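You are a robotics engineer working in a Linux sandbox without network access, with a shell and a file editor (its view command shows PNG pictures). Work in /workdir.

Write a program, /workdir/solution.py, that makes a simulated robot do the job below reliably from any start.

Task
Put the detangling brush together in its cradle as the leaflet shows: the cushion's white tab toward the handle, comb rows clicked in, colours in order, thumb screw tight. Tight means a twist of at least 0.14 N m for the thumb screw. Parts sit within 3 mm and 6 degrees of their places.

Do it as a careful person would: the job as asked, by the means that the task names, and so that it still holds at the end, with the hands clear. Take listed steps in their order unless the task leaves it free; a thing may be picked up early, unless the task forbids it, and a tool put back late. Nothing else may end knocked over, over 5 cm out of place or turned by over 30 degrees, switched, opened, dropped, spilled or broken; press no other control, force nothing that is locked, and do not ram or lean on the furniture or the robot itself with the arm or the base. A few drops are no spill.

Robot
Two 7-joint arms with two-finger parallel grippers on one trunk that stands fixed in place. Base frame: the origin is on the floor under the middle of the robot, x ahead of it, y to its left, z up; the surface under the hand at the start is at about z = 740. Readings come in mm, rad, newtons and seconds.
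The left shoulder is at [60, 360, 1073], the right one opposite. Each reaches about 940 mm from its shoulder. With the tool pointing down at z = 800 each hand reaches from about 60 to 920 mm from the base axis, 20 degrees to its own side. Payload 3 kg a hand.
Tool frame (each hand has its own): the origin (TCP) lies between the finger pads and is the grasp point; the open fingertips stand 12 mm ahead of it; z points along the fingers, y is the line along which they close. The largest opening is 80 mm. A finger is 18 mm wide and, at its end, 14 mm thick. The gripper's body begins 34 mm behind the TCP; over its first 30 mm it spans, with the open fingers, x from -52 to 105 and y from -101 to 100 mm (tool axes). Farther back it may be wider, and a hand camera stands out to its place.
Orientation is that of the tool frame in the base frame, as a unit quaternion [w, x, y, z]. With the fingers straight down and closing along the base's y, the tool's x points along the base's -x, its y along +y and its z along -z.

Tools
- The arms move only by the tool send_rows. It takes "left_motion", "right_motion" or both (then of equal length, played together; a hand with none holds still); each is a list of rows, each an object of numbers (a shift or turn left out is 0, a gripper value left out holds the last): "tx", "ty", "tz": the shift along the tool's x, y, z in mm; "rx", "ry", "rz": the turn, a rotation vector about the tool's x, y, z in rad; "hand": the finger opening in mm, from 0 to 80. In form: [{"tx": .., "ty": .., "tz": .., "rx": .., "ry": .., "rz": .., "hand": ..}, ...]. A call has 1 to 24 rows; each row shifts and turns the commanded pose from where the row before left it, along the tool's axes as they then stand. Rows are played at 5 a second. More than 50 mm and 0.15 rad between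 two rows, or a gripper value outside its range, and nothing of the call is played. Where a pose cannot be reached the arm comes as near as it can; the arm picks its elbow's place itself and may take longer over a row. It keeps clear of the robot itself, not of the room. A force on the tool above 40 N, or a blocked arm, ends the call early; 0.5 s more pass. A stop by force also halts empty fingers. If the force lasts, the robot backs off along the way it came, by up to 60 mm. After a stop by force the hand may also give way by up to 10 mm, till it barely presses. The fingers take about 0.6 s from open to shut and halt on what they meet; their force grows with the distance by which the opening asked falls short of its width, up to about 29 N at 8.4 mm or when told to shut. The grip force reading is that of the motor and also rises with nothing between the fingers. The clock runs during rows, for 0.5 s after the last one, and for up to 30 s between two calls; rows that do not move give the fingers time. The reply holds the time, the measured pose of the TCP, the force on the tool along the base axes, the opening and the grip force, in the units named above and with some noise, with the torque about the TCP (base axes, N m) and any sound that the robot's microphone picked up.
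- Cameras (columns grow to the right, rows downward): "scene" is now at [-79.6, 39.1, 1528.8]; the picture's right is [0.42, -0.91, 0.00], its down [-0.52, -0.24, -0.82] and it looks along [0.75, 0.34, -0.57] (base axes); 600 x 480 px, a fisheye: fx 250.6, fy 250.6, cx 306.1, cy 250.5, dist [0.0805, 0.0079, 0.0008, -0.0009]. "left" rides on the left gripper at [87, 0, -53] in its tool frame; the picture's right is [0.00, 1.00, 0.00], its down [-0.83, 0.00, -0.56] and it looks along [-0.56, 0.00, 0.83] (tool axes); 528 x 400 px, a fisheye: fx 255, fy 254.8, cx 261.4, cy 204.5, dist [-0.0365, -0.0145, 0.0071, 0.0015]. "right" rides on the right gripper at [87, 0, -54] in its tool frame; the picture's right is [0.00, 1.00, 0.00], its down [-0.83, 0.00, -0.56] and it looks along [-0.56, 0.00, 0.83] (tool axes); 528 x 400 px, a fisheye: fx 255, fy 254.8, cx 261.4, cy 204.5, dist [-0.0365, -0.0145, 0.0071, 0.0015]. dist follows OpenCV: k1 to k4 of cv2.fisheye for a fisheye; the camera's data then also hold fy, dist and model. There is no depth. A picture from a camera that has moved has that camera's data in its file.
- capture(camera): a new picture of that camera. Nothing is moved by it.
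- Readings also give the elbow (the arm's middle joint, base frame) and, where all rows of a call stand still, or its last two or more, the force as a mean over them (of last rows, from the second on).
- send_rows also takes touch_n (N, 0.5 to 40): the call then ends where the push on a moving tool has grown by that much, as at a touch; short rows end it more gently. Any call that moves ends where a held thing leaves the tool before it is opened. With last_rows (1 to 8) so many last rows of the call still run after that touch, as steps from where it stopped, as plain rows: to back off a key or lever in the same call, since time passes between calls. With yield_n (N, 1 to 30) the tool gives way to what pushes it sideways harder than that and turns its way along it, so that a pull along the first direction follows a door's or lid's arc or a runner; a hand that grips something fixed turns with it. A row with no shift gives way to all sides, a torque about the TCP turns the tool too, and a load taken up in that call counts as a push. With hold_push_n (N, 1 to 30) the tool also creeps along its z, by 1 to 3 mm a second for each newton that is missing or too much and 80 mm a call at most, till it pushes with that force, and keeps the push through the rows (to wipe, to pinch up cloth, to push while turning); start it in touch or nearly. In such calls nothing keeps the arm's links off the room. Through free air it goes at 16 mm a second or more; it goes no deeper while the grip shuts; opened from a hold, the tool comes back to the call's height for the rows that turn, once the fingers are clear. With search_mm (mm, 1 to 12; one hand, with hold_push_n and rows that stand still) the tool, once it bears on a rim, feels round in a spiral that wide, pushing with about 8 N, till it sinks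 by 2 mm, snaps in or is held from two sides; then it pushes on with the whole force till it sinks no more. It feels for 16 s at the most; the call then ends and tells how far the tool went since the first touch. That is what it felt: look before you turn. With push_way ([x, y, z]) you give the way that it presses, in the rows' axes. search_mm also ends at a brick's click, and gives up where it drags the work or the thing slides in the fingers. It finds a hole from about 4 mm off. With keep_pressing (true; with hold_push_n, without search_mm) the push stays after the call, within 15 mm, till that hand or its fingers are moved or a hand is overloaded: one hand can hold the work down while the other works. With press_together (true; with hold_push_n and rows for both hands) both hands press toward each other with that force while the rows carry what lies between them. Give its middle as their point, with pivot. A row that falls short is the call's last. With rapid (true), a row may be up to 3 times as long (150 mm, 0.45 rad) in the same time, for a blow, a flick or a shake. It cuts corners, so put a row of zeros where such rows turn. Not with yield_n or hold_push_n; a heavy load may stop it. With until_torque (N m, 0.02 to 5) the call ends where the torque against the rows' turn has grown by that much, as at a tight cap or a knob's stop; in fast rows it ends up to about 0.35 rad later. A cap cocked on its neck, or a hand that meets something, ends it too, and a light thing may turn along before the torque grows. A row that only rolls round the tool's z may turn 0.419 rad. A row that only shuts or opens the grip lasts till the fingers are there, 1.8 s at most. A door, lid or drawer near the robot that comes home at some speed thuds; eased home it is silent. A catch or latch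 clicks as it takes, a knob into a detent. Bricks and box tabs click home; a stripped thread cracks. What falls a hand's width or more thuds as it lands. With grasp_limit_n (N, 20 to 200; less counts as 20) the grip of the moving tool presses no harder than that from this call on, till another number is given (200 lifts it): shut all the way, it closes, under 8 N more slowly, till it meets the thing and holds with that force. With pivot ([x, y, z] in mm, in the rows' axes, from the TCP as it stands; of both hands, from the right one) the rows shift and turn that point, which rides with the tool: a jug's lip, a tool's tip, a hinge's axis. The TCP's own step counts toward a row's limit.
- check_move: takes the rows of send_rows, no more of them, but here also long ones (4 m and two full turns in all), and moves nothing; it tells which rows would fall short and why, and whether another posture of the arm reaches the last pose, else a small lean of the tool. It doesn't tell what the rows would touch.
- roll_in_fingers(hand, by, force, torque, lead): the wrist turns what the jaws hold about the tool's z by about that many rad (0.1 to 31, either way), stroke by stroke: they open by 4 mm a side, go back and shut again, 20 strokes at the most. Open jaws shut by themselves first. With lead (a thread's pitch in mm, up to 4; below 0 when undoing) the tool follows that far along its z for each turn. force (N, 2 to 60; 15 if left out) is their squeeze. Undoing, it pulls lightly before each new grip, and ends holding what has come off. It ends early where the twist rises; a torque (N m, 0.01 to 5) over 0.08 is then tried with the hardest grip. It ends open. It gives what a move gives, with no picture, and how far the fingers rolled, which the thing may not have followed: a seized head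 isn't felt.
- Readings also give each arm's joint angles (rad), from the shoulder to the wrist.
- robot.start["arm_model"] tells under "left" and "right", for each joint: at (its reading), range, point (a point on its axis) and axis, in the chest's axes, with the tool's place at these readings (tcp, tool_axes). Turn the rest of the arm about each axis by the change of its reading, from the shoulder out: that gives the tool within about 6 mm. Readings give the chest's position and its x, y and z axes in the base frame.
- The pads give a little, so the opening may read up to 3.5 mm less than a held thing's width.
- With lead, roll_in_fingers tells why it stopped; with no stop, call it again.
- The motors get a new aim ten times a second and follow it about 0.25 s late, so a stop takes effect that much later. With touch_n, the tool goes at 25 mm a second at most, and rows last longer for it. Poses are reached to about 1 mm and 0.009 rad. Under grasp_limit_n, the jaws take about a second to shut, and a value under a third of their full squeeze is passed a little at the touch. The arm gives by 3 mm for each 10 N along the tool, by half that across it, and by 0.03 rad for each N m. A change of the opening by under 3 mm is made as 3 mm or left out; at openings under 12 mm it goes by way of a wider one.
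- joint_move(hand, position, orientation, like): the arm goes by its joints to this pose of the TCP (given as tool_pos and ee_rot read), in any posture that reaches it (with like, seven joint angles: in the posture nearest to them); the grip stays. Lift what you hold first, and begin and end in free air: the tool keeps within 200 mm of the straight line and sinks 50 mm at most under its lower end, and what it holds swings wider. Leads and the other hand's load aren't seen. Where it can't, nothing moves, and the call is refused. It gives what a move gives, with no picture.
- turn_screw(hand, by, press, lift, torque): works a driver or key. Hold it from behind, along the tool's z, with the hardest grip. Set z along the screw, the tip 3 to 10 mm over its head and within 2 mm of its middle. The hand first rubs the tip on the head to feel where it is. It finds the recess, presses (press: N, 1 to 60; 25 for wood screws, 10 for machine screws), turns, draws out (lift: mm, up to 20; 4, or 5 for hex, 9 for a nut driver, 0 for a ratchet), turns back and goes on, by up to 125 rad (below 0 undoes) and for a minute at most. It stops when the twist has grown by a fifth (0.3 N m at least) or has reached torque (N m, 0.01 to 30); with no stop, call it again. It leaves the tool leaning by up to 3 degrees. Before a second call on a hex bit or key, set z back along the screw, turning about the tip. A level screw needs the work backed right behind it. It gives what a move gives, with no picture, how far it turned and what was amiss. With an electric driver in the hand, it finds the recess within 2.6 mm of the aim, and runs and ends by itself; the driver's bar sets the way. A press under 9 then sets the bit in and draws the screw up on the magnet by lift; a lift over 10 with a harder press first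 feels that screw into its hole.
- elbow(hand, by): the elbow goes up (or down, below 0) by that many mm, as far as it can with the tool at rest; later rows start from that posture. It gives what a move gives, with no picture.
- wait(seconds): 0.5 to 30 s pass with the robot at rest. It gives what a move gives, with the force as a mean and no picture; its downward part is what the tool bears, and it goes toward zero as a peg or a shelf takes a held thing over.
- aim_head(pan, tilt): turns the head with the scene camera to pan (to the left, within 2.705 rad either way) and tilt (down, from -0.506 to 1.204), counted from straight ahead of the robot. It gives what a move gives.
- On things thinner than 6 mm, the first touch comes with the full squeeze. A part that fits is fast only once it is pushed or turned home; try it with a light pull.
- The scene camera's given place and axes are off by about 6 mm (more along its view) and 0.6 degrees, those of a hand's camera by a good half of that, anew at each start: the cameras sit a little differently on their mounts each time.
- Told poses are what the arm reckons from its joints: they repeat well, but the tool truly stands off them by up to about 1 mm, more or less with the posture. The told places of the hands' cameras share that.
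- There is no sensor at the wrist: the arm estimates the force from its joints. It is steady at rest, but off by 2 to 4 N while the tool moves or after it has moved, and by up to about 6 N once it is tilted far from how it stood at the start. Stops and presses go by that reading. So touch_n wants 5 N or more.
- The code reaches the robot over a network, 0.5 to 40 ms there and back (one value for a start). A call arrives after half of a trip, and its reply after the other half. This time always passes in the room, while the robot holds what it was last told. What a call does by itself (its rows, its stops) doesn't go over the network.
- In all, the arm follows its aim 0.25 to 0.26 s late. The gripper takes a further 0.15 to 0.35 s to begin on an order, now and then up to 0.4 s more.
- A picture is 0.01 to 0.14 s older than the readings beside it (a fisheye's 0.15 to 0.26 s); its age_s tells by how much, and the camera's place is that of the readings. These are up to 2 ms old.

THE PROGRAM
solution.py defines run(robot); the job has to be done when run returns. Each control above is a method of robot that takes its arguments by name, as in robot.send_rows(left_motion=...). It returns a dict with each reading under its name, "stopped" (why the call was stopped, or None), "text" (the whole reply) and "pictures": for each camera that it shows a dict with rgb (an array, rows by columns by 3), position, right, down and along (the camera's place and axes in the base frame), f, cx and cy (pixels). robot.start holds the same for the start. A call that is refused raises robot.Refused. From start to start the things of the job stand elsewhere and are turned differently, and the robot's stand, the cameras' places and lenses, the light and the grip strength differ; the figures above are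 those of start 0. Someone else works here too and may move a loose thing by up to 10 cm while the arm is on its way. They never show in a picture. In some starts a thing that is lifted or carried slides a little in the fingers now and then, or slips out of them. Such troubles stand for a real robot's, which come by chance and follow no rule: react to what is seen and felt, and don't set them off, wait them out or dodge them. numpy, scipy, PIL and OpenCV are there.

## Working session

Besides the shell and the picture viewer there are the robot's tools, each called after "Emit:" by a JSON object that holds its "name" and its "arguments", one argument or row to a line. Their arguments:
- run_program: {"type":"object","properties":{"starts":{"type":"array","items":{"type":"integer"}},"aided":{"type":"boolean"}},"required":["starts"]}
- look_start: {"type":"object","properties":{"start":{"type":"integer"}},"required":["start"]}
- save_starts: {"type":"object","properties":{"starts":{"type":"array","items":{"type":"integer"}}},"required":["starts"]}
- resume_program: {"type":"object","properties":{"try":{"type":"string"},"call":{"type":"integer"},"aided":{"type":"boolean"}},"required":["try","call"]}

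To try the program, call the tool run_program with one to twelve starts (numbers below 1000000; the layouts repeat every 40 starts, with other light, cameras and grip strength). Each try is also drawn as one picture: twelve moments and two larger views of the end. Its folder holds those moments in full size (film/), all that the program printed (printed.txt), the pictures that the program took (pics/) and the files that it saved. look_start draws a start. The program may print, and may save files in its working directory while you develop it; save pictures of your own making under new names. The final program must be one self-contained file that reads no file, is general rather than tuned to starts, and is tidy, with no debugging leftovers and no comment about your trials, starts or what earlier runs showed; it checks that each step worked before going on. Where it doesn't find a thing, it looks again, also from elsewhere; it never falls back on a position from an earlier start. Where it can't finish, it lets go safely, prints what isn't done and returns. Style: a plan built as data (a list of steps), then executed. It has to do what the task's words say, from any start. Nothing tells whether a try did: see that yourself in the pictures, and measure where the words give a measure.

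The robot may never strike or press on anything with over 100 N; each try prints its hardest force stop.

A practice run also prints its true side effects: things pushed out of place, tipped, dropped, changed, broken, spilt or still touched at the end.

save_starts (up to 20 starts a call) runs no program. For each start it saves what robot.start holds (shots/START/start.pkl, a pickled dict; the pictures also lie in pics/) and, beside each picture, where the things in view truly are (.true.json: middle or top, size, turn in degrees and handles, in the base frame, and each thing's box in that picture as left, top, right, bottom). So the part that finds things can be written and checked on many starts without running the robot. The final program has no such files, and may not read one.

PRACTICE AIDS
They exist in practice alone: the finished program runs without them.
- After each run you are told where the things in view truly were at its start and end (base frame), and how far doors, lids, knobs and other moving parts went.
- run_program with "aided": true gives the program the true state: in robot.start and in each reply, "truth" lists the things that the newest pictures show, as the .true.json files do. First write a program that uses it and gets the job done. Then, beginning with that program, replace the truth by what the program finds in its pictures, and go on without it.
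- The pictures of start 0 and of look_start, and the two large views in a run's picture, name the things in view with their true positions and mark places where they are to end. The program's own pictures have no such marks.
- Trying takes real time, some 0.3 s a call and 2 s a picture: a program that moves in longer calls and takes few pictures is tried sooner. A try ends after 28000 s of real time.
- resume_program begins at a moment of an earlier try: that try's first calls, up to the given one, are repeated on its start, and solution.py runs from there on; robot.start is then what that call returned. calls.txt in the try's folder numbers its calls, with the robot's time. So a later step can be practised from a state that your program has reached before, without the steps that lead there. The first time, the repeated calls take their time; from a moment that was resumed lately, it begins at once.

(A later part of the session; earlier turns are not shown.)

```bash
cd /workdir; cat dev/src/a_head.py dev/src/b_shapes.py dev/src/c_parts.py
```

```text
"""Assemble the detangling brush in its cradle with two arms and their hand cameras.

Block models of the kit are fitted to the cameras' pictures. For each part a planner picks the next move (put it
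into its seat, tip it upright, or make room for it), and the part is looked at again before every move.
PLAN, at the end of the file, lists the steps of the job.

Lengths are in mm and angles in rad unless a name says degrees. A pose is a 4x4 matrix.
"""
from collections import namedtuple
from functools import cached_property, lru_cache
from itertools import islice, product

import cv2
import numpy as np
from scipy import ndimage
from scipy.spatial.transform import Rotation

# ---------------------------------------------------------------- poses

LEVEL = np.eye(3)
AHEAD, LEFT, UP = LEVEL


def turn(axis, degrees):
    """Rotation matrix about a named axis."""
    return Rotation.from_euler(axis, degrees, degrees=True).as_matrix()


def pose(position=(0, 0, 0), rotation=None):
    matrix = np.eye(4)
    matrix[:3, 3] = position
    if rotation is not None:
        matrix[:3, :3] = rotation
    return matrix


def inverse(matrix):
    return pose(-matrix[:3, :3].T @ matrix[:3, 3], matrix[:3, :3].T)


def apply(matrix, points):
    return np.asarray(points, float) @ matrix[:3, :3].T + matrix[:3, 3]


def small_pose(step):
    """Pose from three shifts and a rotation vector."""
    return pose(step[:3], Rotation.from_rotvec(step[3:6]).as_matrix())


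def pose_step(matrix):
    return np.concatenate([matrix[:3, 3], Rotation.from_matrix(matrix[:3, :3]).as_rotvec()])


def shifted(matrix, shift):
    return pose(matrix[:3, 3] + shift, matrix[:3, :3])


def nudged(matrix, step, axes):
    """The pose shifted, and turned about its own origin, along these axes."""
    return pose(matrix[:3, 3] + axes @ step[:3], Rotation.from_rotvec(axes @ step[3:6]).as_matrix() @ matrix[:3, :3])


def gap(a, b):
    """Distance and angle in degrees between two poses."""
    angle = Rotation.from_matrix(a[:3, :3].T @ b[:3, :3]).magnitude()
    return float(np.linalg.norm(a[:3, 3] - b[:3, 3])), float(np.degrees(angle))


def near(a, b, distance, degrees):
    return bool((np.array(gap(a, b)) < (distance, degrees)).all())


def lattice(xs, ys, z):
    """A level grid of points."""
    return np.stack(np.meshgrid(xs, ys, [z], indexing='ij'), -1)[:, :, 0].astype(float)


def unit(vectors):
    return vectors / np.maximum(np.linalg.norm(vectors, axis=-1, keepdims=True), 1e-9)


def heading(vector):
    """Direction of a vector in the table's plane, in degrees."""
    return float(np.degrees(np.arctan2(vector[1], vector[0])))


def wrap(degrees):
    return (degrees + 180.0) % 360.0 - 180.0


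# ---------------------------------------------------------------- shapes

class Block:
    """A prism along z whose section is a rounded rectangle; `cut` makes it a hollow."""

    def __init__(self, centre, size, heights, radius=0.0, tone=None, cut=False, taper=1.0):
        self.centre = np.array(centre, float)
        self.half = np.array(size, float) / 2
        self.low, self.high = heights
        self.radius, self.tone, self.cut, self.taper = radius, tone, cut, taper

    def scale(self, z):
        return 1 + (self.taper - 1) * np.clip((z - self.low) / (self.high - self.low), 0, 1)

    def distance(self, points):
        """Signed distance of points from the block, below zero inside."""
        scale = self.scale(points[..., 2]) if self.taper != 1 else 1.0
        radius = self.radius * scale
        x = np.abs(points[..., 0] - self.centre[0]) - self.half[0] * scale + radius
        y = np.abs(points[..., 1] - self.centre[1]) - self.half[1] * scale + radius
        side = np.hypot(np.maximum(x, 0), np.maximum(y, 0)) + np.minimum(np.maximum(x, y), 0) - radius
        ends = np.maximum(self.low - points[..., 2], points[..., 2] - self.high)
        return np.hypot(np.maximum(side, 0), np.maximum(ends, 0)) + np.minimum(np.maximum(side, ends), 0)

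    def outline(self, spacing):
        """Points round the section, from its middle, and their outward normals."""
        core = self.half - self.radius
        points, normals = [], []
        for quarter, (sx, sy) in enumerate([(1, 1), (-1, 1), (-1, -1), (1, -1)]):
            corner = core * (sx, sy)
            count = max(3, round(self.radius * 1.57 / spacing)) if self.radius else 0
            for angle in (quarter + (np.arange(count) + 0.5) / max(count, 1)) * np.pi / 2:
                normals.append((np.cos(angle), np.sin(angle)))
                points.append(corner + self.radius * np.array(normals[-1]))
            following = core * (-sy, sx)
            count = round(np.linalg.norm(following - corner) / spacing)
            angle = (quarter + 1) * np.pi / 2
            for share in (np.arange(count) + 0.5) / max(count, 1):
                normals.append((np.cos(angle), np.sin(angle)))
                points.append(corner + share * (following - corner) + self.radius * np.array(normals[-1]))
        return np.array(points), np.array(normals)

    def place(self, section, z):
        """3D points from section points and heights."""
        z = np.broadcast_to(z, len(section)).astype(float)
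        return np.column_stack([self.centre + section * self.scale(z)[:, None], z])

    def levels(self, spacing):
        count = max(2, round((self.high - self.low) / spacing))
        return self.low + (np.arange(count) + 0.5) / count * (self.high - self.low)

    def creases(self, spacing):
        """Points on the block's sharp edges with the normals of the two faces that meet there."""
        section, normals = self.outline(spacing)
        normals = np.column_stack([normals, np.zeros(len(normals))])
        found = [(self.place(section, z), normals, np.tile(UP * way, (len(section), 1)))
                 for z, way in ((self.low, -1), (self.high, 1))]
        if not self.radius:
            z = self.levels(spacing)
            for sx in (-1, 1):
                for sy in (-1, 1):
                    found.append((self.place(np.tile(self.half * (sx, sy), (len(z), 1)), z),
                                  np.tile([sx, 0.0, 0.0], (len(z), 1)), np.tile([0.0, sy, 0.0], (len(z), 1))))
        return [np.concatenate(column) for column in zip(*found)]

    def flanks(self, eye, spacing):
        """Points where the line of sight from `eye` grazes the rounded sides, with their normals."""
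        sight = eye[:2] - self.centre
        reach = np.linalg.norm(sight)
        if reach < 2 * self.half.max():
            return np.zeros((0, 3)), np.zeros((0, 3))
        z = self.levels(spacing)
        points, normals = [], []
        for way in (-1, 1):
            across = way * np.array([-sight[1], sight[0]]) / reach
            corner = np.sign(across) * (self.half - self.radius)
            toward = sight - corner
            angle = np.arctan2(toward[1], toward[0]) + way * np.arccos(self.radius / np.linalg.norm(toward))
            normal = np.array([np.cos(angle), np.sin(angle)])
            points.append(self.place(np.tile(corner + self.radius * normal, (len(z), 1)), z))
            normals.append(np.tile([*normal, 0.0], (len(z), 1)))
        return np.concatenate(points), np.concatenate(normals)


class Shape:
    """Blocks added and cut in order, with the sharp edges that a camera can see on them."""

    def __init__(self, blocks, spacing=2.0):
        self.blocks, self.spacing, self.tone = blocks, spacing, blocks[0].tone
        self.solids = [block for block in blocks if not block.cut]
        self.corners = [np.vstack([block.place(section, z) for z in (block.low, block.high)])
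                        for block in self.solids for section in [self.hull(block)]]
        self.box = np.array([np.vstack(self.corners).min(0), np.vstack(self.corners).max(0)])
        columns = []
        for index, block in enumerate(blocks):
            points, first, second = block.creases(spacing)
            quadrants = np.stack([self.distance(points + 0.2 * (a * first + b * second)) < 0
                                  for a, b in ((-1, -1), (1, -1), (-1, 1), (1, 1))], 1)
            convex = quadrants.sum(1) == 1
            signs = np.array([(1, 1), (-1, 1), (1, -1), (-1, -1)])[quadrants.argmax(1)]
            columns.append((points[convex], (first * signs[:, :1])[convex],
                            (second * signs[:, 1:])[convex], np.full(convex.sum(), index)))
        self.points, self.first, self.second, self.owner = [np.concatenate(c) for c in zip(*columns)]

    @staticmethod
    def hull(block):
        if block.radius:
            angles = np.radians(np.arange(11.25, 360, 22.5))
            ring = np.column_stack([np.cos(angles), np.sin(angles)])
            return np.sign(ring) * (block.half - block.radius) + block.radius * ring
        return block.half * [(1, 1), (-1, 1), (-1, -1), (1, -1)]

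    def distance(self, points):
        result = np.full(points.shape[:-1], 1e3)
        for block in self.blocks:
            own = block.distance(points)
            result = np.maximum(result, -own) if block.cut else np.minimum(result, own)
        return result

    @cached_property
    def skin(self):
        """Points all over the surface, about half the spacing apart, and the tone of each."""
        grain = self.spacing / 2
        axes = [np.linspace(low + 0.05, high - 0.05, int((high - low) / grain) + 2) for low, high in self.box.T]
        points = np.stack(np.meshgrid(*axes), -1).reshape(-1, 3)
        points = points[np.abs(self.distance(points) + grain / 2) < grain / 2]
        slope = np.column_stack([self.distance(points + step) - self.distance(points - step) for step in 0.02 * LEVEL])
        points = points - unit(slope) * (self.distance(points)[:, None] + 0.05)
        nearest = np.argmin([block.distance(points) for block in self.solids], axis=0)
        return points, np.array([block.tone for block in self.solids])[nearest]

    @cached_property
    def body(self):
        """The points of the surface that have the main tone."""
        points, tones = self.skin
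        return points[tones == self.tone]

    def blocks_rays(self, starts, ways, near=0.6, far=140.0):
        """Which rays run into the shape between `near` and `far`."""
        with np.errstate(divide='ignore', invalid='ignore'):
            cuts = (self.box[:, None, :] - starts) / ways
        travel = np.maximum(np.nanmax(cuts.min(0), 1), near)
        leave = np.minimum(np.nanmin(cuts.max(0), 1), far)
        hit = np.zeros(len(starts), bool)
        active = np.flatnonzero(travel < leave)
        while len(active):
            free = self.distance(starts[active] + travel[active, None] * ways[active])
            hit[active[free < -0.02]] = True
            travel[active] += np.maximum(free, 0.7)
            active = active[~hit[active] & (travel[active] < leave[active])]
        return hit

    def visible_edges(self, eye):
        """Edge points seen from `eye`: points, tangents, outward ways, block numbers, and which are outline."""
        sight = unit(eye - self.points)
        facing = np.stack([(normals * sight).sum(1) for normals in (self.first, self.second)], 1)
        keep = facing.max(1) > 0.05
        columns = [(self.points[keep], np.cross(self.first, self.second)[keep],
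                    (self.first + self.second)[keep], self.owner[keep], facing.min(1)[keep] < 0)]
        for index, block in enumerate(self.blocks):
            if block.radius and not block.cut:
                points, normals = block.flanks(eye, self.spacing)
                columns.append((points, np.tile(UP, (len(points), 1)), normals,
                                np.full(len(points), index), np.ones(len(points), bool)))
        points, tangents, outward, owner, rim = [np.concatenate(c) for c in zip(*columns)]
        sight = unit(eye - points)
        across = unit(np.cross(sight, tangents))
        across *= np.where((across * outward).sum(1) < 0, -1, 1)[:, None]
        seen = ~self.blocks_rays(points + 0.15 * unit(outward), sight)
        seen &= np.abs((sight * tangents).sum(1)) < 0.95
        points, tangents, across, owner, rim, sight = (
            column[seen] for column in (points, tangents, across, owner, rim, sight))
        rim[rim] = ~self.blocks_rays(points[rim] + 0.8 * across[rim], -sight[rim], near=-20.0)
        return points, tangents, across, owner, rim


def resting(shape, rotation, place):
    """The pose of a shape that is turned so and lies with its middle over a place on a surface."""
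    lowest = (np.vstack(shape.corners) @ rotation[2]).min()
    return pose([*(place[:2] - (rotation @ shape.box.mean(0))[:2]), place[2] - lowest], rotation)


def shell(low, high, spacing):
    """Points on the faces of a box."""
    axes = [np.linspace(a, b, int(np.ceil((b - a) / spacing)) + 1) for a, b in zip(low, high)]
    points = np.stack(np.meshgrid(*axes), -1).reshape(-1, 3)
    return points[((points == low) | (points == high)).any(1)]


# The gripper as boxes in the tool frame: one shut finger, and the body with its camera and the wrist.
FINGER = [((-9, 0, -8), (9, 14, 12)), ((-10, 0, -18), (10, 20, -8)), ((-10.5, 2, -40), (10.5, 28, -18))]
GRIPPER = [((-32, -102, -100), (32, 102, -34)), ((-52, -50, -110), (0, 50, -45)), ((0, -50, -110), (75, 50, -35)),
           ((75, -50, -110), (93, 50, -47)), ((93, -50, -110), (105, 50, -57)), ((-60, -60, -230), (60, 60, -110))]
FINGER_POINTS = np.vstack([shell(low, high, 2) for low, high in FINGER])
GRIPPER_POINTS = np.vstack([shell(low, high, 8) for low, high in GRIPPER])


def finger_points(opening):
    return np.vstack([(FINGER_POINTS + LEFT * opening / 2) * (1, side, 1) for side in (-1, 1)])

# ---------------------------------------------------------------- the kit
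# The brush's frame has its origin on the table under the middle of the pocket, and x toward the handle.

TABLE_HEIGHT = 740.0        # roughly; it is measured at the start
ROW_COLOURS = ['red', 'orange', 'yellow', 'green', 'blue']      # from the tip toward the handle
RIM_HEIGHT, POCKET_FLOOR, CUSHION_HEIGHT, FRAME_HEIGHT = 22.0, 17.0, 12.0, 8.0
SLOT_PITCH, SCREW_HOLE, HOLDER_HEIGHT = 16.0, 64.0, 17.5
THREAD_LENGTH, THREAD_PITCH = 6.0, 1.0

BACK = Shape([
    Block((0, 0), (103.4, 55.4), (9, RIM_HEIGHT), 10, 'purple'),
    Block((68, 0), (36, 23.6), (9, RIM_HEIGHT), 0, 'purple'),
    Block((117.3, 0), (94.6, 23.2), (9, RIM_HEIGHT), 10, 'purple'),
    Block((0, 0), (88, 46), (POCKET_FLOOR, RIM_HEIGHT), 0, 'purple', cut=True),
    Block((44, 0), (10, 17.2), (POCKET_FLOOR + 2, RIM_HEIGHT), 0, 'purple', cut=True),
    Block((SCREW_HOLE, 0), (5.1, 5.1), (10, RIM_HEIGHT), 2.55, 'purple', cut=True),
], 2.5)
CRADLE = Shape([Block((27, 0), (196, 87.6), (0, 7.8), 0, 'brown'), Block((-56, 0), (7, 31), (1, 17), 0, 'brown')]
               + [Block((x, side * y), size, (1, top), 0, 'brown') for side in (-1, 1)
                  for x, y, size, top in ((-28, 33, (17, 8), 17), (28, 33, (17, 8), 17), (56, 22, (7, 11), 17),
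                                          (105, 17, (19, 8), 17), (80, 34, (7, 7), 10))], 3.0)
RACK = Shape([Block((0, 0), (183.6, 51.8), (0, 3.8), 0, 'brown')]
             + [Block((36 * slot + side * 6.2, 0), (4, 29.6), (1, 11), 0, 'brown')
                for slot in range(-2, 3) for side in (-1, 1)], 3.0)
HOLDER = Shape([Block((0, 0), (26, 26), (0, HOLDER_HEIGHT), 13, 'brown'),
                Block((0, 0), (6, 6), (1, HOLDER_HEIGHT), 3, 'brown', cut=True)], 1.5)
CUSHION, CUSHION_GRIPPED = (         # the fingers squash its rubber a little
    Shape([Block((0, 0), (87, 45 * squash), (0, 4.9), 0, 'black'),
           Block((0, 0), (82.2, 41 * squash), (1, CUSHION_HEIGHT), 0, 'black'),
           Block((45.4, 0), (6, 14.4), (2.4, 5.2), 0, 'white'),
           Block((39.4, 0), (4.4, 14.6), (10, CUSHION_HEIGHT + 0.3), 0, 'white')]
          + [Block((SLOT_PITCH * slot, 0), (7.5, 33 * squash), (3, CUSHION_HEIGHT), 0, 'black', cut=True)
             for slot in range(-2, 3)]) for squash in (1.0, 0.96))
FRAME = Shape([Block((0, 0), (104, 56), (0, FRAME_HEIGHT), 10.5, 'white'),
               Block((62, 0), (30, 22), (0, FRAME_HEIGHT), 0, 'white'),
               Block((0, 0), (83.4, 42), (0, FRAME_HEIGHT), 0, 'white', cut=True),
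               Block((SCREW_HOLE, 0), (6.4, 6.4), (0, FRAME_HEIGHT), 3.2, 'white', cut=True)])
# A comb row stands on its foot at z = 0; the screw's origin is under its knob, the shank points down.
ROWS = {colour: Shape([Block((0, 0), (6.4, 31.6), (0, 10), 0, colour),
                       Block((0, 0), (8.2, 36.5), (9, 16.5), 0, colour)]
                      + [Block((0, 6.6 * (tooth - 2.5)), (3.9, 3.9), (15.5, 32.5), 1.95, colour, taper=0.65)
                         for tooth in range(6)], 1.6) for colour in ROW_COLOURS}
SCREW, SCREW_GRIPPED = (             # the hand's shadow changes its colours
    Shape([Block((0, 0), (21.2, 21.2), (0, 12), 10.6, knob), Block((0, 0), (4.6, 4.6), (-15.5, 1), 2.3, shank)], 1.3)
    for knob, shank in (('pink', 'steel'), ('shaded pink', 'shaded steel')))

# A hold: the point between the pads and the line along which they close (part's frame), the part's width there,
# how far the fingertips reach below the point, a cost for being a worse hold, and a shift toward the camera's side.
Hold = namedtuple('Hold', 'point axis width depth cost lead', defaults=(0.0,))
ROW_HOLDS = ([Hold((0, 0, 12.75 + aside), LEFT, 36.5, depth, 0.8 * abs(aside) + cost)
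              for aside in (0, 4, -4, 7.5, -7.5) for depth, cost in ((2.8, 0), (0.9, 7), (-0.6, 14))]
             + [Hold((0, aside, 16.25), UP, 32.5, 2.8, 8 + 0.5 * abs(aside)) for aside in (0, 6, -6, 11, -11)]
             + [Hold((0, aside, height), AHEAD, width, 2.8, 16 + 0.3 * abs(aside))
                for aside in (0, 12, -12) for height, width in ((12.75, 8.2), (3, 6.4), (26, 3.4))])
CUSHION_HOLDS = ([Hold((aside, 0, height), LEFT, width, depth, cost + 0.3 * abs(aside))
                  for height, width, depth, cost in ((8.5, 41, 1.5, 5), (8.5, 41, -1, 20), (2.45, 45, 6, 0),
                                                     (2.45, 45, 2.5, 9))
                  for aside in (0, 15, -15, 28, -28)]
                 + [Hold((0, side * 15, 6), UP, CUSHION_HEIGHT, 2, 10) for side in (-1, 1)]
                 + [Hold((aside, side, 6), turn('x', -side * roll) @ LEFT, 43, depth, 15 + 0.3 * abs(aside))
                    for roll, depth in ((12, 0.5), (16, 2.5), (22, 5)) for side in (-1, 1) for aside in (0, 25, -25)])
FRAME_HOLDS = ([Hold((aside, 0, 4), LEFT, 56, 2, 0.2 * abs(aside - 5)) for aside in (5, 28, -15, -30)]
               + [Hold((66, 0, 4), LEFT, 22, 2, 12)]
               + [Hold((-46.85, aside, 4), AHEAD, 10.3, 2, 16) for aside in (0, 10, -10)]
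               + [Hold((along, side * aside, 4), UP, FRAME_HEIGHT, 2, 14)
                  for along, aside in ((67, 0), (47, 18), (-47, 18), (0, 23)) for side in (-1, 1)]
               + [Hold((aside, side * 24.5, 4), LEFT, 7, 2, 16) for aside in (0, 20, -20) for side in (-1, 1)])
SCREW_HOLDS = ([Hold((0, 0, 6 + aside), turn('z', yaw) @ LEFT, 21.2, depth, abs(aside) + cost)
                for yaw in (0, 45, 90, 135) for aside in (0, 5, -5) for depth, cost in ((7, 0), (4, 3), (2.5, 9))]
               + [Hold((0, 0, 6), UP, 12, -4.2, 10), Hold((0, 0, -1.75), UP, 27.5, 5, 15)])

# A kind of part: its shape, the ways it can lie (the usual one first), the degrees about its z after which it
# looks the same, its holds, and its shape in the fingers if that differs. Then, how it is fitted: from which way
# of lying, by which hold and at which pitch of the fingers; the thing it goes into, its pose there, how deep it
# enters, the push, whether it clicks, and the shifts along and across the brush at which it is tried in its seat.
Kind = namedtuple('Kind', 'shape rests symmetry holds gripped ready hold pitch seat home entry push clicks probes',
                  defaults=((LEVEL,), 360, (), None, 0, None, 0, None, None, 0.0, 0.0, False, ((0, 0),)))
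ON_SIDE = turn('y', 90)
ALL_ROUND = (0, 0), (1, 0), (-1, 0), (0, 1), (0, -1), (1, 1), (-1, -1), (1, -1), (-1, 1), (2, 0), (-2, 0), (0, 0)
LENGTHWISE = (1, 0), (2.5, 0), (-0.5, 0), (1, 0)
KIT = {
    'brush back': Kind(BACK), 'rack': Kind(RACK), 'holder': Kind(HOLDER),
    'cushion': Kind(CUSHION, (LEVEL, turn('x', 180)), 360, CUSHION_HOLDS, CUSHION_GRIPPED, hold=CUSHION_HOLDS[0],
                    seat='brush back', home=pose([0, 0, POCKET_FLOOR]), entry=5.0, push=10.0, probes=ALL_ROUND),
    **{colour + ' row': Kind(ROWS[colour], (ON_SIDE, LEVEL, turn('x', 90)), 180, ROW_HOLDS,
                             ready=1, hold=Hold((0, 0, 12.75), LEFT, 36.5, 1.5, 0, 2.5), seat='cushion',
                             home=pose([SLOT_PITCH * (slot - 2), 0, 3]), entry=9.0, push=24.0, clicks=True)
       for slot, colour in enumerate(ROW_COLOURS)},
    'frame': Kind(FRAME, holds=FRAME_HOLDS, hold=FRAME_HOLDS[0], probes=ALL_ROUND,
                  seat='cushion', home=pose([0, 0, RIM_HEIGHT - POCKET_FLOOR]), entry=7.0, push=10.0),
    'thumb screw': Kind(SCREW, (ON_SIDE, turn('y', 180)), 3, SCREW_HOLDS, SCREW_GRIPPED,
                        hold=Hold((0, 0, 7), LEFT, 21.2, 5.5, 0), pitch=55, seat='frame', probes=LENGTHWISE,
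                        home=pose([SCREW_HOLE, 0, FRAME_HEIGHT + THREAD_LENGTH]), entry=9.5, push=6.0),
}


@lru_cache
def twins(symmetry):
    """The turns about its z that leave a part looking the same."""
    return np.array([turn('z', yaw) for yaw in range(0, 360, symmetry)])


def nearest_twin(kind, where, other):
    """Of the poses in which a part looks as it does at `where`, the one that is turned most like `other`."""
    turns = twins(kind.symmetry)
    return where @ pose(rotation=turns[(turns * (where[:3, :3].T @ other[:3, :3])).sum((1, 2)).argmax()])


Rest = namedtuple('Rest', 'number degrees pose')


def nearest_rest(kind, where):
    """The way of lying that a pose is nearest to, how far it is off, and its twin that the rest describes."""
    turns = twins(kind.symmetry)
    agreement = np.array([rest[2] @ turns @ where[2, :3] for rest in kind.rests])
    number, twin = np.unravel_index(agreement.argmax(), agreement.shape)
    return Rest(int(number), np.degrees(np.arccos(min(agreement.max(), 1.0))), where @ pose(rotation=turns[twin].T))


def righting(kind, where, degrees=180.0):
    """The turn, of so many degrees at most, that takes a part toward the nearest way of lying."""
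    rest = nearest_rest(kind, where)
    lean = Rotation.align_vectors([UP], [rest.pose[:3, :3] @ kind.rests[rest.number][2]])[0].as_rotvec()
    return Rotation.from_rotvec(lean * degrees / max(degrees, rest.degrees)).as_matrix()


def laid_flat(kind, where, surface):
    """The pose that a part would settle into on a level surface."""
    rotation = righting(kind, where) @ nearest_rest(kind, where).pose[:3, :3]
    return resting(kind.shape, rotation, [*apply(where, kind.shape.box.mean(0))[:2], surface])
```

```bash
cd /workdir; cat dev/src/d_vision.py dev/src/e_arm.py
```

```text
# ---------------------------------------------------------------- pictures

WOOD = np.array([188.0, 156.0, 112.0])      # every picture is balanced so that the table has this colour

BAND = 10.0                                 # width of the border round a thing that should not have its tone

# tone: middle and half width of the hue, then the ranges of saturation and value
TONES = {
    'red': (3, 11, (0.42, 1.5), (0.12, 2.0)),
    'orange': (23, 8, (0.64, 1.5), (0.42, 2.0)),
    'yellow': (49, 9, (0.48, 1.5), (0.20, 2.0)),
    'green': (112, 40, (0.22, 1.5), (0.10, 2.0)),
    'blue': (213, 32, (0.22, 1.5), (0.12, 2.0)),
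    'pink': (-16, 20, (0.24, 0.66), (0.15, 2.0)),
    'purple': (277, 30, (0.14, 1.5), (0.08, 2.0)),
    'brown': (21, 8, (0.30, 0.80), (0.05, 0.62)),
    'black': (0, 400, (-1.0, 0.32), (-1.0, 0.40)),
    'white': (0, 400, (-1.0, 0.23), (0.45, 2.0)),
    'steel': (0, 400, (-1.0, 0.38), (0.10, 0.62)),
    'shaded pink': (-10, 22, (0.24, 0.85), (0.03, 2.0)),
    'shaded steel': (0, 400, (-1.0, 0.45), (0.10, 0.62)),
    'wood': (34, 9, (0.20, 0.68), (0.25, 2.0)),
}


def ramp(values, width):
    return np.clip(values / width + 0.5, 0, 1)


def sample(image, pixels):
    """Values of an image at fractional pixels."""
    if not pixels.size:
        return np.zeros(pixels.shape[:-1] + image.shape[2:])
    flat = pixels.reshape(1, -1, 2).astype(np.float32)
    parts = [cv2.remap(image, flat[:, start:start + 30000], None, cv2.INTER_LINEAR, borderMode=cv2.BORDER_REPLICATE)[0]
             for start in range(0, flat.shape[1], 30000)]
    return np.concatenate(parts).reshape(pixels.shape[:-1] + image.shape[2:])


class View:
    """One picture of a hand camera. `mount` is that camera's correction, shared by all its views."""

    def __init__(self, picture, tool, opening, mount):
        self.lens = picture
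        self.tool, self.opening, self.mount = tool, opening, mount
        axes = np.column_stack([picture['right'], picture['down'], picture['along']])
        self.told = pose(picture['position'], Rotation.from_matrix(axes).as_matrix())
        self.clear = self.clear_pixels()
        self.rgb = self.balanced(np.asarray(picture['rgb'], np.float32))
        self.hsv = cv2.cvtColor(cv2.GaussianBlur(self.rgb, (0, 0), 0.6) / 255, cv2.COLOR_RGB2HSV)
        self.smooth = cv2.GaussianBlur(np.sqrt(self.rgb + 6) * 16, (0, 0), 0.6)
        self.maps = {}

    def camera(self, mount=None):
        return self.told @ small_pose(self.mount if mount is None else mount)

    def project(self, points, mount=None):
        local = apply(inverse(self.camera(mount)), points)
        spread = np.maximum(np.hypot(local[..., 0], local[..., 1]), 1e-9)
        angle = np.minimum(np.arctan2(spread, local[..., 2]), 1.5)
        bent = angle * np.polyval([*self.lens['dist'][::-1], 1.0], angle ** 2) / spread
        return np.stack([self.lens['cx'] + self.lens['f'] * bent * local[..., 0],
                         self.lens['cy'] + self.lens['fy'] * bent * local[..., 1]], -1)

    def paint(self, image, corners, value=1):
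        """Fill the outlines of convex bodies, each given by its corners in the base frame."""
        for points in corners:
            pixels = np.clip(self.project(points), -2000, 2000)
            cv2.fillConvexPoly(image, cv2.convexHull(np.round(pixels * 16).astype(np.int32)), value, shift=4)
        return image

    def clear_pixels(self):
        """1 where the picture shows the room and not the lens's rim, the gripper or its fingers."""
        rows, columns = self.lens['rgb'].shape[:2]
        v, u = np.mgrid[:rows, :columns]
        u, v = (u - self.lens['cx']) / self.lens['f'], (v - self.lens['cy']) / self.lens['f']
        clear = ((np.hypot(u, v) < 0.99) & (v < 0.66 - 0.28 * u ** 2)).astype(np.uint8)
        pieces = [shell(np.subtract(low, 0.6), np.add(high, 0.6), 50) + LEFT * self.opening / 2 for low, high in FINGER]
        return self.paint(clear, [apply(self.tool, piece * (1, side, 1)) for piece in pieces for side in (-1, 1)], 0)

    def balanced(self, rgb):
        h, s, v = cv2.split(cv2.cvtColor(rgb / 255, cv2.COLOR_RGB2HSV))
        wood = (self.clear > 0) & (np.abs(h - 36) < 11) & (np.abs(s - 0.42) < 0.2) & (v > 0.25)
        return rgb * (WOOD / np.median(rgb[wood], axis=0)).astype(np.float32) if wood.sum() > 2000 else rgb

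    def likeness(self, tone):
        """From 0 to 1, how much each pixel has this tone."""
        if tone not in self.maps:
            hue, width, (pale, vivid), (dark, bright) = TONES[tone]
            h, s, v = cv2.split(self.hsv)
            if pale > 0.4:      # glare pales a vivid colour, but brightens it as well
                s = s * np.clip(2.2 * v - 0.5, 1.0, max(1.2, pale / 0.43))
            self.maps[tone] = (ramp(width - np.abs(wrap(h - hue)), 6) * ramp(s - pale, 0.12) * ramp(vivid - s, 0.12)
                               * ramp(v - dark, 0.12) * ramp(bright - v, 0.12)).astype(np.float32)
        return self.maps[tone]

    def shows(self, pixels):
        inside = ((pixels > 1) & (pixels < np.array(self.clear.shape[::-1]) - 2)).all(-1)
        return inside & (sample(self.clear, pixels) > 0)


class Thing:
    """A shape at a pose. `slack` is how far a fit may move it: three shifts and three turns along `axes`."""

    def __init__(self, shape, where, slack=None, axes=LEVEL):
        self.shape, self.pose, self.axes = shape, where, axes
        self.slack = None if slack is None else np.array(slack, float)

    @property
    def middle(self):
        return apply(self.pose, self.shape.box.mean(0))

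    def corners(self):
        return [apply(self.pose, points) for points in self.shape.corners]

    def skin(self, every=1):
        return apply(self.pose, self.shape.skin[0][::every])

    def distance(self, points):
        return self.shape.distance(apply(inverse(self.pose), points))

    def hides(self, points, eye):
        local = inverse(self.pose)
        starts = apply(local, points)
        return self.shape.blocks_rays(starts, unit(apply(local, eye) - starts), near=1.0)

    def overlap(self, view):
        """From 0 to 1, how well the outline covers a patch of the thing's tone; None if it is out of view."""
        pixels = view.project(apply(self.pose, self.shape.body))
        if view.shows(pixels).mean() < 0.6:
            return None
        scale = view.lens['f'] / np.linalg.norm(view.camera()[:3, 3] - self.middle)
        inside, band = stamp(pixels[:, ::-1], view.clear.shape, self.shape.spacing / 2 * scale, BAND * scale)
        band *= 1 - cv2.dilate(inside, np.ones((3, 3), np.uint8), iterations=round(1.5 * scale))
        like = view.likeness(self.shape.tone) * view.clear
        return float((like * inside).sum() / ((inside * view.clear).sum() + 1.5 * (like * band).sum()))

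    def support(self, view, others=()):
        """From 0 to 1, the share of the thing's visible edges that the view bears out."""
        points, _, found, weight = match_edges(view, self, others, 1.5)
        misses = np.linalg.norm(view.project(apply(self.pose, points)) - found, axis=1)
        return float(((weight > 0.08) & (misses < 1.0)).sum() / max(len(points), 20))

    def marks(self, view):
        """From 0 to 1, how well the view shows the thing's pieces of another tone where they should be."""
        points, tones = self.shape.skin
        marked = tones != self.shape.tone
        if not marked.any():
            return 0.0
        points = apply(self.pose, points[marked])
        pixels = view.project(points[~self.hides(points, view.camera()[:3, 3])])
        return float((sample(view.likeness(tones[marked][0]), pixels) * view.shows(pixels)).sum() / (len(pixels) + 20))


def stamp(spots, size, spacing, width):
    """Masks of the area that these spots dot and of a band round it."""
    spots = np.round(spots).astype(int)
    spots = spots[((spots >= 0) & (spots < size)).all(1)]
    inside = np.zeros(size, np.uint8)
    inside[spots[:, 0], spots[:, 1]] = 1
    close, wide = (np.ones((2 * round(reach) + 1,) * 2, np.uint8) for reach in (spacing / 2 + 0.2, width))
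    inside = cv2.morphologyEx(inside, cv2.MORPH_CLOSE, close)
    return inside.astype(np.float32), (cv2.dilate(inside, wide) - inside).astype(np.float32)


def sightings(view, shape, rest, centre, spans, grain, turns):
    """Slide and turn a shape's outline over the surface at `centre`: (overlap, pose), the best first."""
    points = apply(resting(shape, rest, np.zeros(3)), shape.body)
    level = points[:, 2].mean()
    cells = lattice(*[np.arange(-span, span, grain) for span in spans], level)
    pixels = view.project(centre + cells)
    like = sample(view.likeness(shape.tone), pixels) * view.shows(pixels)
    if like.sum() * grain ** 2 < 80:
        return []
    sight = view.camera()[:3, 3] - centre
    parallax = (level - points[:, 2:]) * sight[:2] / sight[2]
    size = int((np.linalg.norm(points[:, :2], axis=1).max() + np.abs(parallax).max() + BAND) / grain) + 1
    found = []
    for yaw in range(0, 360, turns):
        spots = (points[:, :2] @ turn('z', yaw)[:2, :2].T + parallax) / grain + size
        inside, band = stamp(spots, (2 * size + 1,) * 2, shape.spacing / 2 / grain, BAND / grain)
        covered, spilt = (cv2.filter2D(like, -1, mask, borderType=cv2.BORDER_CONSTANT) for mask in (inside, band))
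        overlap = covered / (inside.sum() + spilt)
        for _ in range(8):
            best = np.unravel_index(overlap.argmax(), overlap.shape)
            if overlap[best] < 0.15:
                break
            place = centre + cells[best] * (1, 1, 0)
            found.append((float(overlap[best]), resting(shape, turn('z', yaw) @ rest, place)))
            cv2.circle(overlap, tuple(map(int, best[::-1])), size, 0, -1)
    return ranked(found)


def tumbled(views, shape, place):
    """Poses in any turn, over a place, at which a shape's outline covers its tone in all views: (overlap, pose)."""
    size = np.linalg.norm(np.ptp(shape.box, axis=0))
    across = np.arange(-size / 2 - 50, size / 2 + 50, 3)
    cells = place + np.stack([lattice(across, across, z) for z in range(0, 100, 3)])
    likes = [view.likeness(shape.tone) * view.clear for view in views]
    filled = np.all([sample(like, view.project(cells)) > 0.5 for view, like in zip(views, likes)], 0)
    labels, count = ndimage.label(filled)
    if not count:
        return []
    weights = np.exp(-((cells - place)[..., :2] ** 2).sum(-1) / 60 ** 2)
    centre = cells[labels == 1 + np.bincount(labels.ravel(), weights.ravel())[1:].argmax()].mean(0)
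    grain = np.sqrt(len(shape.body)) * shape.spacing / 52
    side = int(1.6 * size / grain)
    crops = []
    for view, like in zip(views, likes):
        cell = grain * view.lens['f'] / np.linalg.norm(view.camera()[:3, 3] - centre)
        corner = view.project(centre) - cell * side / 2
        pixels = corner + cell * (np.moveaxis(np.indices((side, side)), 0, -1) + 0.5)
        widened = cv2.dilate(like, np.ones((2 * int(cell / 3) + 1,) * 2, np.uint8))
        crops.append((view, corner, cell, sample(widened, pixels), view.shows(pixels)))
    random, middle = np.random.default_rng(0), shape.body.mean(0)
    points = random.permutation(shape.body)[:600] - middle

    def overlaps(steps):
        placed, total = points @ Rotation.from_rotvec(-steps[:, 3:]).as_matrix() + steps[:, None, :3], 0.0
        for view, corner, cell, patch, seen in crops:
            masks = np.zeros((len(steps), side, side), bool)
            spots = np.clip((view.project(placed) - corner) / cell, 0, side - 1).astype(int)
            masks[(np.arange(len(steps)), *spots.T)] = True
            total += (masks * patch).sum((1, 2)) / np.maximum(masks * seen, patch).sum((1, 2)).clip(1) / len(views)
        return total

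    steps = np.column_stack([random.normal(centre, size / 30, (1500, 3)), Rotation.random(1500, random).as_rotvec()])
    steps = steps[np.argsort(-overlaps(steps))[:80]]
    best = overlaps(steps)
    for stride in np.geomspace(1, 0.12, 110):
        tried = steps + stride * random.normal(0, [size / 20] * 3 + [0.14] * 3, steps.shape)
        result = overlaps(tried)
        steps[result > best], best = tried[result > best], np.maximum(result, best)
    return [(overlap, small_pose(step) @ pose(-middle)) for overlap, step in zip(best, steps)]


def ranked(entries):
    return sorted(entries, key=lambda entry: -entry[0])


def distinct(entries, differ, count):
    """The best few entries that differ from all better ones."""
    taken = []
    for entry in ranked(entries):
        if len(taken) < count and all(differ(entry, other) for other in taken):
            taken.append(entry)
    return taken


def match_edges(view, thing, others, reach):
    """Look across each visible edge of a thing for the step in the picture.

    Returns the edge points (own frame), their normals and found places in the picture, and a weight each.
    """
    eye = view.camera()[:3, 3]
    points, tangents, across, owner, rim = thing.shape.visible_edges(apply(inverse(thing.pose), eye))
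    world = apply(thing.pose, points)
    pixels = view.project(world)
    along = unit(view.project(apply(thing.pose, points + 0.2 * tangents)) - pixels)
    normals = along[:, ::-1] * (1, -1)
    outward = view.project(apply(thing.pose, points + 0.2 * across)) - pixels
    normals *= np.where((normals * outward).sum(1) < 0, -1, 1)[:, None]
    keep = view.shows(pixels + 2 * normals) & view.shows(pixels - 2 * normals)
    for other in others:
        keep[keep] = ~other.hides(world[keep], eye)
    points, pixels, along, normals, owner, rim = (c[keep] for c in (points, pixels, along, normals, owner, rim))
    if not len(points):
        return points, normals, pixels, np.zeros(0)

    offsets = np.arange(-reach - 2.5, reach + 2.6, 0.5)
    grid = (pixels[:, None, None] + offsets[None, :, None, None] * normals[:, None, None]
            + np.array([-1.0, 0, 1])[None, None, :, None] * along[:, None, None])
    profile = sample(view.smooth, grid).mean(2)
    step = np.linalg.norm(profile[:, 2:] - profile[:, :-2], axis=2)
    tones = np.array([block.tone for block in thing.shape.blocks])[owner]
    like = np.zeros(profile.shape[:2])
    for tone in set(tones):
        like[tones == tone] = sample(view.likeness(tone), grid[tones == tone]).mean(2)
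    before, middle, after = step[:, 2:-4], step[:, 3:-3], step[:, 4:-2]
    inner, outer = like[:, :-8], like[:, 8:]
    fits = np.where(rim[:, None], np.clip(inner - outer, 0, 1) + 0.05 * inner, 0.5 * np.maximum(inner, outer) + 0.05)
    places = offsets[4:-4]
    score = ((middle >= before) & (middle > after)) * middle / (middle + 12) * fits
    best = (score * np.exp(-0.5 * (places / reach) ** 2)).argmax(1)
    pick = np.arange(len(best)), best
    bend = np.minimum(before[pick] - 2 * middle[pick] + after[pick], -1e-6)
    found = places[best] + 0.25 * np.clip((before[pick] - after[pick]) / bend, -1, 1)
    return points, normals, pixels + found[:, None] * normals, score[pick]


def fit(thing, views, others=(), reaches=(5, 3, 2, 1.5), mount_slack=None):
    """Move a thing till its edges lie on those in the views; with `mount_slack`, the camera's mount too."""
    start, mount = thing.pose, views[0].mount
    slack = np.concatenate([thing.slack, mount_slack or []])
    state = np.concatenate([np.zeros(6), mount if mount_slack else []])
    probes = np.diag([0.01] * 3 + [1e-4] * 3)

    def misses(view, points, normals, found, step=0.0, shift=0.0):
        placed = apply(nudged(start, state[:6] + step, thing.axes), points)
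        return ((view.project(placed, view.mount + shift) - found) * normals).sum(1)

    for reach in reaches:
        matches = [(view, *match_edges(view, thing, others, reach)) for view in views]
        for _ in range(3):
            matrix, vector = np.diag(slack ** -2.0), -state / slack ** 2
            for *match, weight in matches:
                miss = misses(*match)
                slopes = [(misses(*match, step=probe) - miss) / probe.sum() for probe in probes]
                if mount_slack:
                    slopes += [(misses(*match, shift=probe) - miss) / probe.sum() for probe in probes]
                trusted = np.array(slopes) * weight / (1 + (miss / (0.4 * reach)) ** 2) ** 2
                matrix += trusted @ np.transpose(slopes)
                vector -= trusted @ miss
            state += np.linalg.solve(matrix, vector)
            if mount_slack:
                mount[:] = state[6:]
        thing.pose = nudged(start, state[:6], thing.axes)
    return thing

# ---------------------------------------------------------------- arms

DOWN = np.diag([-1.0, 1.0, -1.0])       # fingers straight down, camera toward the robot
ROW_SHIFT, ROW_TURN, ROWS_PER_CALL = 45.0, 0.14, 24
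ROW_KEYS = 'tx', 'ty', 'tz', 'rx', 'ry', 'rz'
REST = [{'tx': 0.0}]


def upright(position, yaw, tilt=0.0):
    """Tool pose with the fingers down; `tilt` leans it about its y so that the camera rises."""
    return pose(position, turn('z', yaw) @ DOWN @ turn('y', tilt))


def yaw_and_lean(rotation):
    """A tool orientation as a yaw in degrees followed by a lean (rotation vector, base axes)."""
    axis = np.cross(-UP, rotation[:, 2])
    lean = unit(axis) * np.arctan2(np.linalg.norm(axis), -rotation[2, 2])
    return heading(Rotation.from_rotvec(-lean).apply(-rotation[:, 0])), lean


class Stopped(Exception):
    """A step did not work out; the text says what was seen or felt."""


class Arm:
    """One arm with its gripper and camera."""

    def __init__(self, robot, name, readings):
        self.robot, self.name, self.readings = robot, name, readings
        self.side = 1 if name == 'left' else -1
        self.shoulder = np.array(robot.start['chest position']) + robot.start['arm_model'][name]['point'][0]
        self.mount = np.zeros(6)
        self.aim, self.doubt = self.tool, 1.0
        self.clicks = 0     # how many snaps have been heard, less the pops of what came out again

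    @property
    def tool(self):
        w, x, y, z = self.readings[self.name + '_ee_rot']
        return pose(self.readings[self.name + '_tool_pos'], Rotation.from_quat([x, y, z, w]).as_matrix())

    @property
    def opening(self):
        return self.readings[self.name + '_opening']

    @property
    def downward(self):
        """The way down, in the tool's axes."""
        return list(map(float, -self.aim[2, :3]))

    def call(self, control, **arguments):
        """A control after which the commanded pose is taken from the readings."""
        reply = getattr(self.robot, control)(**arguments)
        self.readings.update(reply)
        self.aim, self.doubt = self.tool, 1.0
        sounds = ' '.join(line for line in reply['text'].splitlines() if line.startswith('heard'))
        self.clicks += sounds.count('snap') - sounds.count('pop')
        return reply

    def send(self, rows, **options):
        """Play rows in as many calls as they need; the last reply is returned.

        The joints move in steps, so the tool stands a little off its commanded pose. That pose is
        therefore followed through the rows and drawn only gradually toward the readings.
        """
        for start in range(0, len(rows), ROWS_PER_CALL):
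            batch, aim, doubt = rows[start:start + ROWS_PER_CALL], self.aim, self.doubt
            for row in batch:
                aim = aim @ small_pose([row.get(key, 0.0) for key in ROW_KEYS])
            doubt += (gap(aim, self.aim)[0] / 300) ** 2
            reply = self.call('send_rows', **{self.name + '_motion': batch}, **options)
            if reply['stopped'] or 'hold_push_n' in options:
                break
            if not near(aim, self.tool, 2.5, 2.5):      # the arm may still be on its way
                self.call('send_rows', **{self.name + '_motion': REST * 3})
            if near(aim, self.tool, 2.5, 2.5):
                gain = doubt / (doubt + 1)
                self.aim, self.doubt = aim @ small_pose(gain * pose_step(inverse(aim) @ self.tool)), gain
        return reply

    def twist(self, tool):
        """The wrist's turn from the arm's plane in degrees, on the side on which the joint allows it."""
        offset = yaw_and_lean(tool[:3, :3])[0] - heading(tool[:3, 3] - self.shoulder)
        return wrap(offset + 45 * self.side) - 45 * self.side

    def reaches(self, tool, spare=6.0):
        """Whether a pose lies well within the arm's stretch and the wrist's turn."""
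        flange = tool[:3, 3] - 207 * tool[:3, 2] - self.shoulder
        along = flange @ tool[:3, 2]
        stretch = np.hypot(along, np.sqrt(max(flange @ flange - along ** 2, 0)) - 88)
        lean = np.degrees(np.linalg.norm(yaw_and_lean(tool[:3, :3])[1]))
        return stretch < 719 - spare and abs(self.twist(tool) + 45 * self.side) < 149 - lean

    def path(self, start, goal, step):
        """Poses along a straight line from `start` on, with the wrist turning the way its joint allows."""
        leans = [yaw_and_lean(end[:3, :3])[1] for end in (start, goal)]
        yaws = [self.twist(end) + heading(end[:3, 3] - self.shoulder) for end in (start, goal)]
        swing = np.hypot(np.radians(yaws[1] - yaws[0]), np.linalg.norm(leans[1] - leans[0]))
        count = int(max(1, np.ceil(gap(start, goal)[0] / step), np.ceil(1.1 * swing / ROW_TURN)))
        return [pose(start[:3, 3] + share * (goal[:3, 3] - start[:3, 3]),
                     Rotation.from_rotvec(leans[0] + share * (leans[1] - leans[0])).as_matrix()
                     @ turn('z', yaws[0] + share * (yaws[1] - yaws[0])) @ DOWN)
                for share in np.linspace(0, 1, count + 1)]

    def move(self, goal, opening=None, step=ROW_SHIFT, rest=0, **options):
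        """Go to a tool pose on a straight line."""
        path = self.path(self.aim, goal, step)
        rows = [dict(zip(ROW_KEYS, map(float, pose_step(inverse(last) @ here)))) for last, here in zip(path, path[1:])]
        if opening is not None:
            rows[0]['hand'] = float(opening)
        return self.send(rows + REST * rest, **options)

    def go(self, goal, **options):
        """A move that is to meet nothing."""
        stopped = self.move(goal, **options)['stopped']
        if stopped:
            raise Stopped(f'the {self.name} arm was stopped: {stopped}')

    def unwind(self, goal):
        """Go to a pose in free air by the joints, into the posture that is most like the one at the start."""
        x, y, z, w = map(float, Rotation.from_matrix(goal[:3, :3]).as_quat())
        self.call('joint_move', hand=self.name, position=goal[:3, 3].tolist(), orientation=[w, x, y, z],
                  like=list(map(float, self.robot.start[self.name + '_joint angles'])))

    def grip(self, opening, **options):
        return self.send([{'hand': float(opening)}] + REST * 2, **options)

    def look(self):
        picture = self.robot.capture(camera=self.name)['pictures'][self.name]
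        return View(picture, self.tool, self.opening, self.mount)
```

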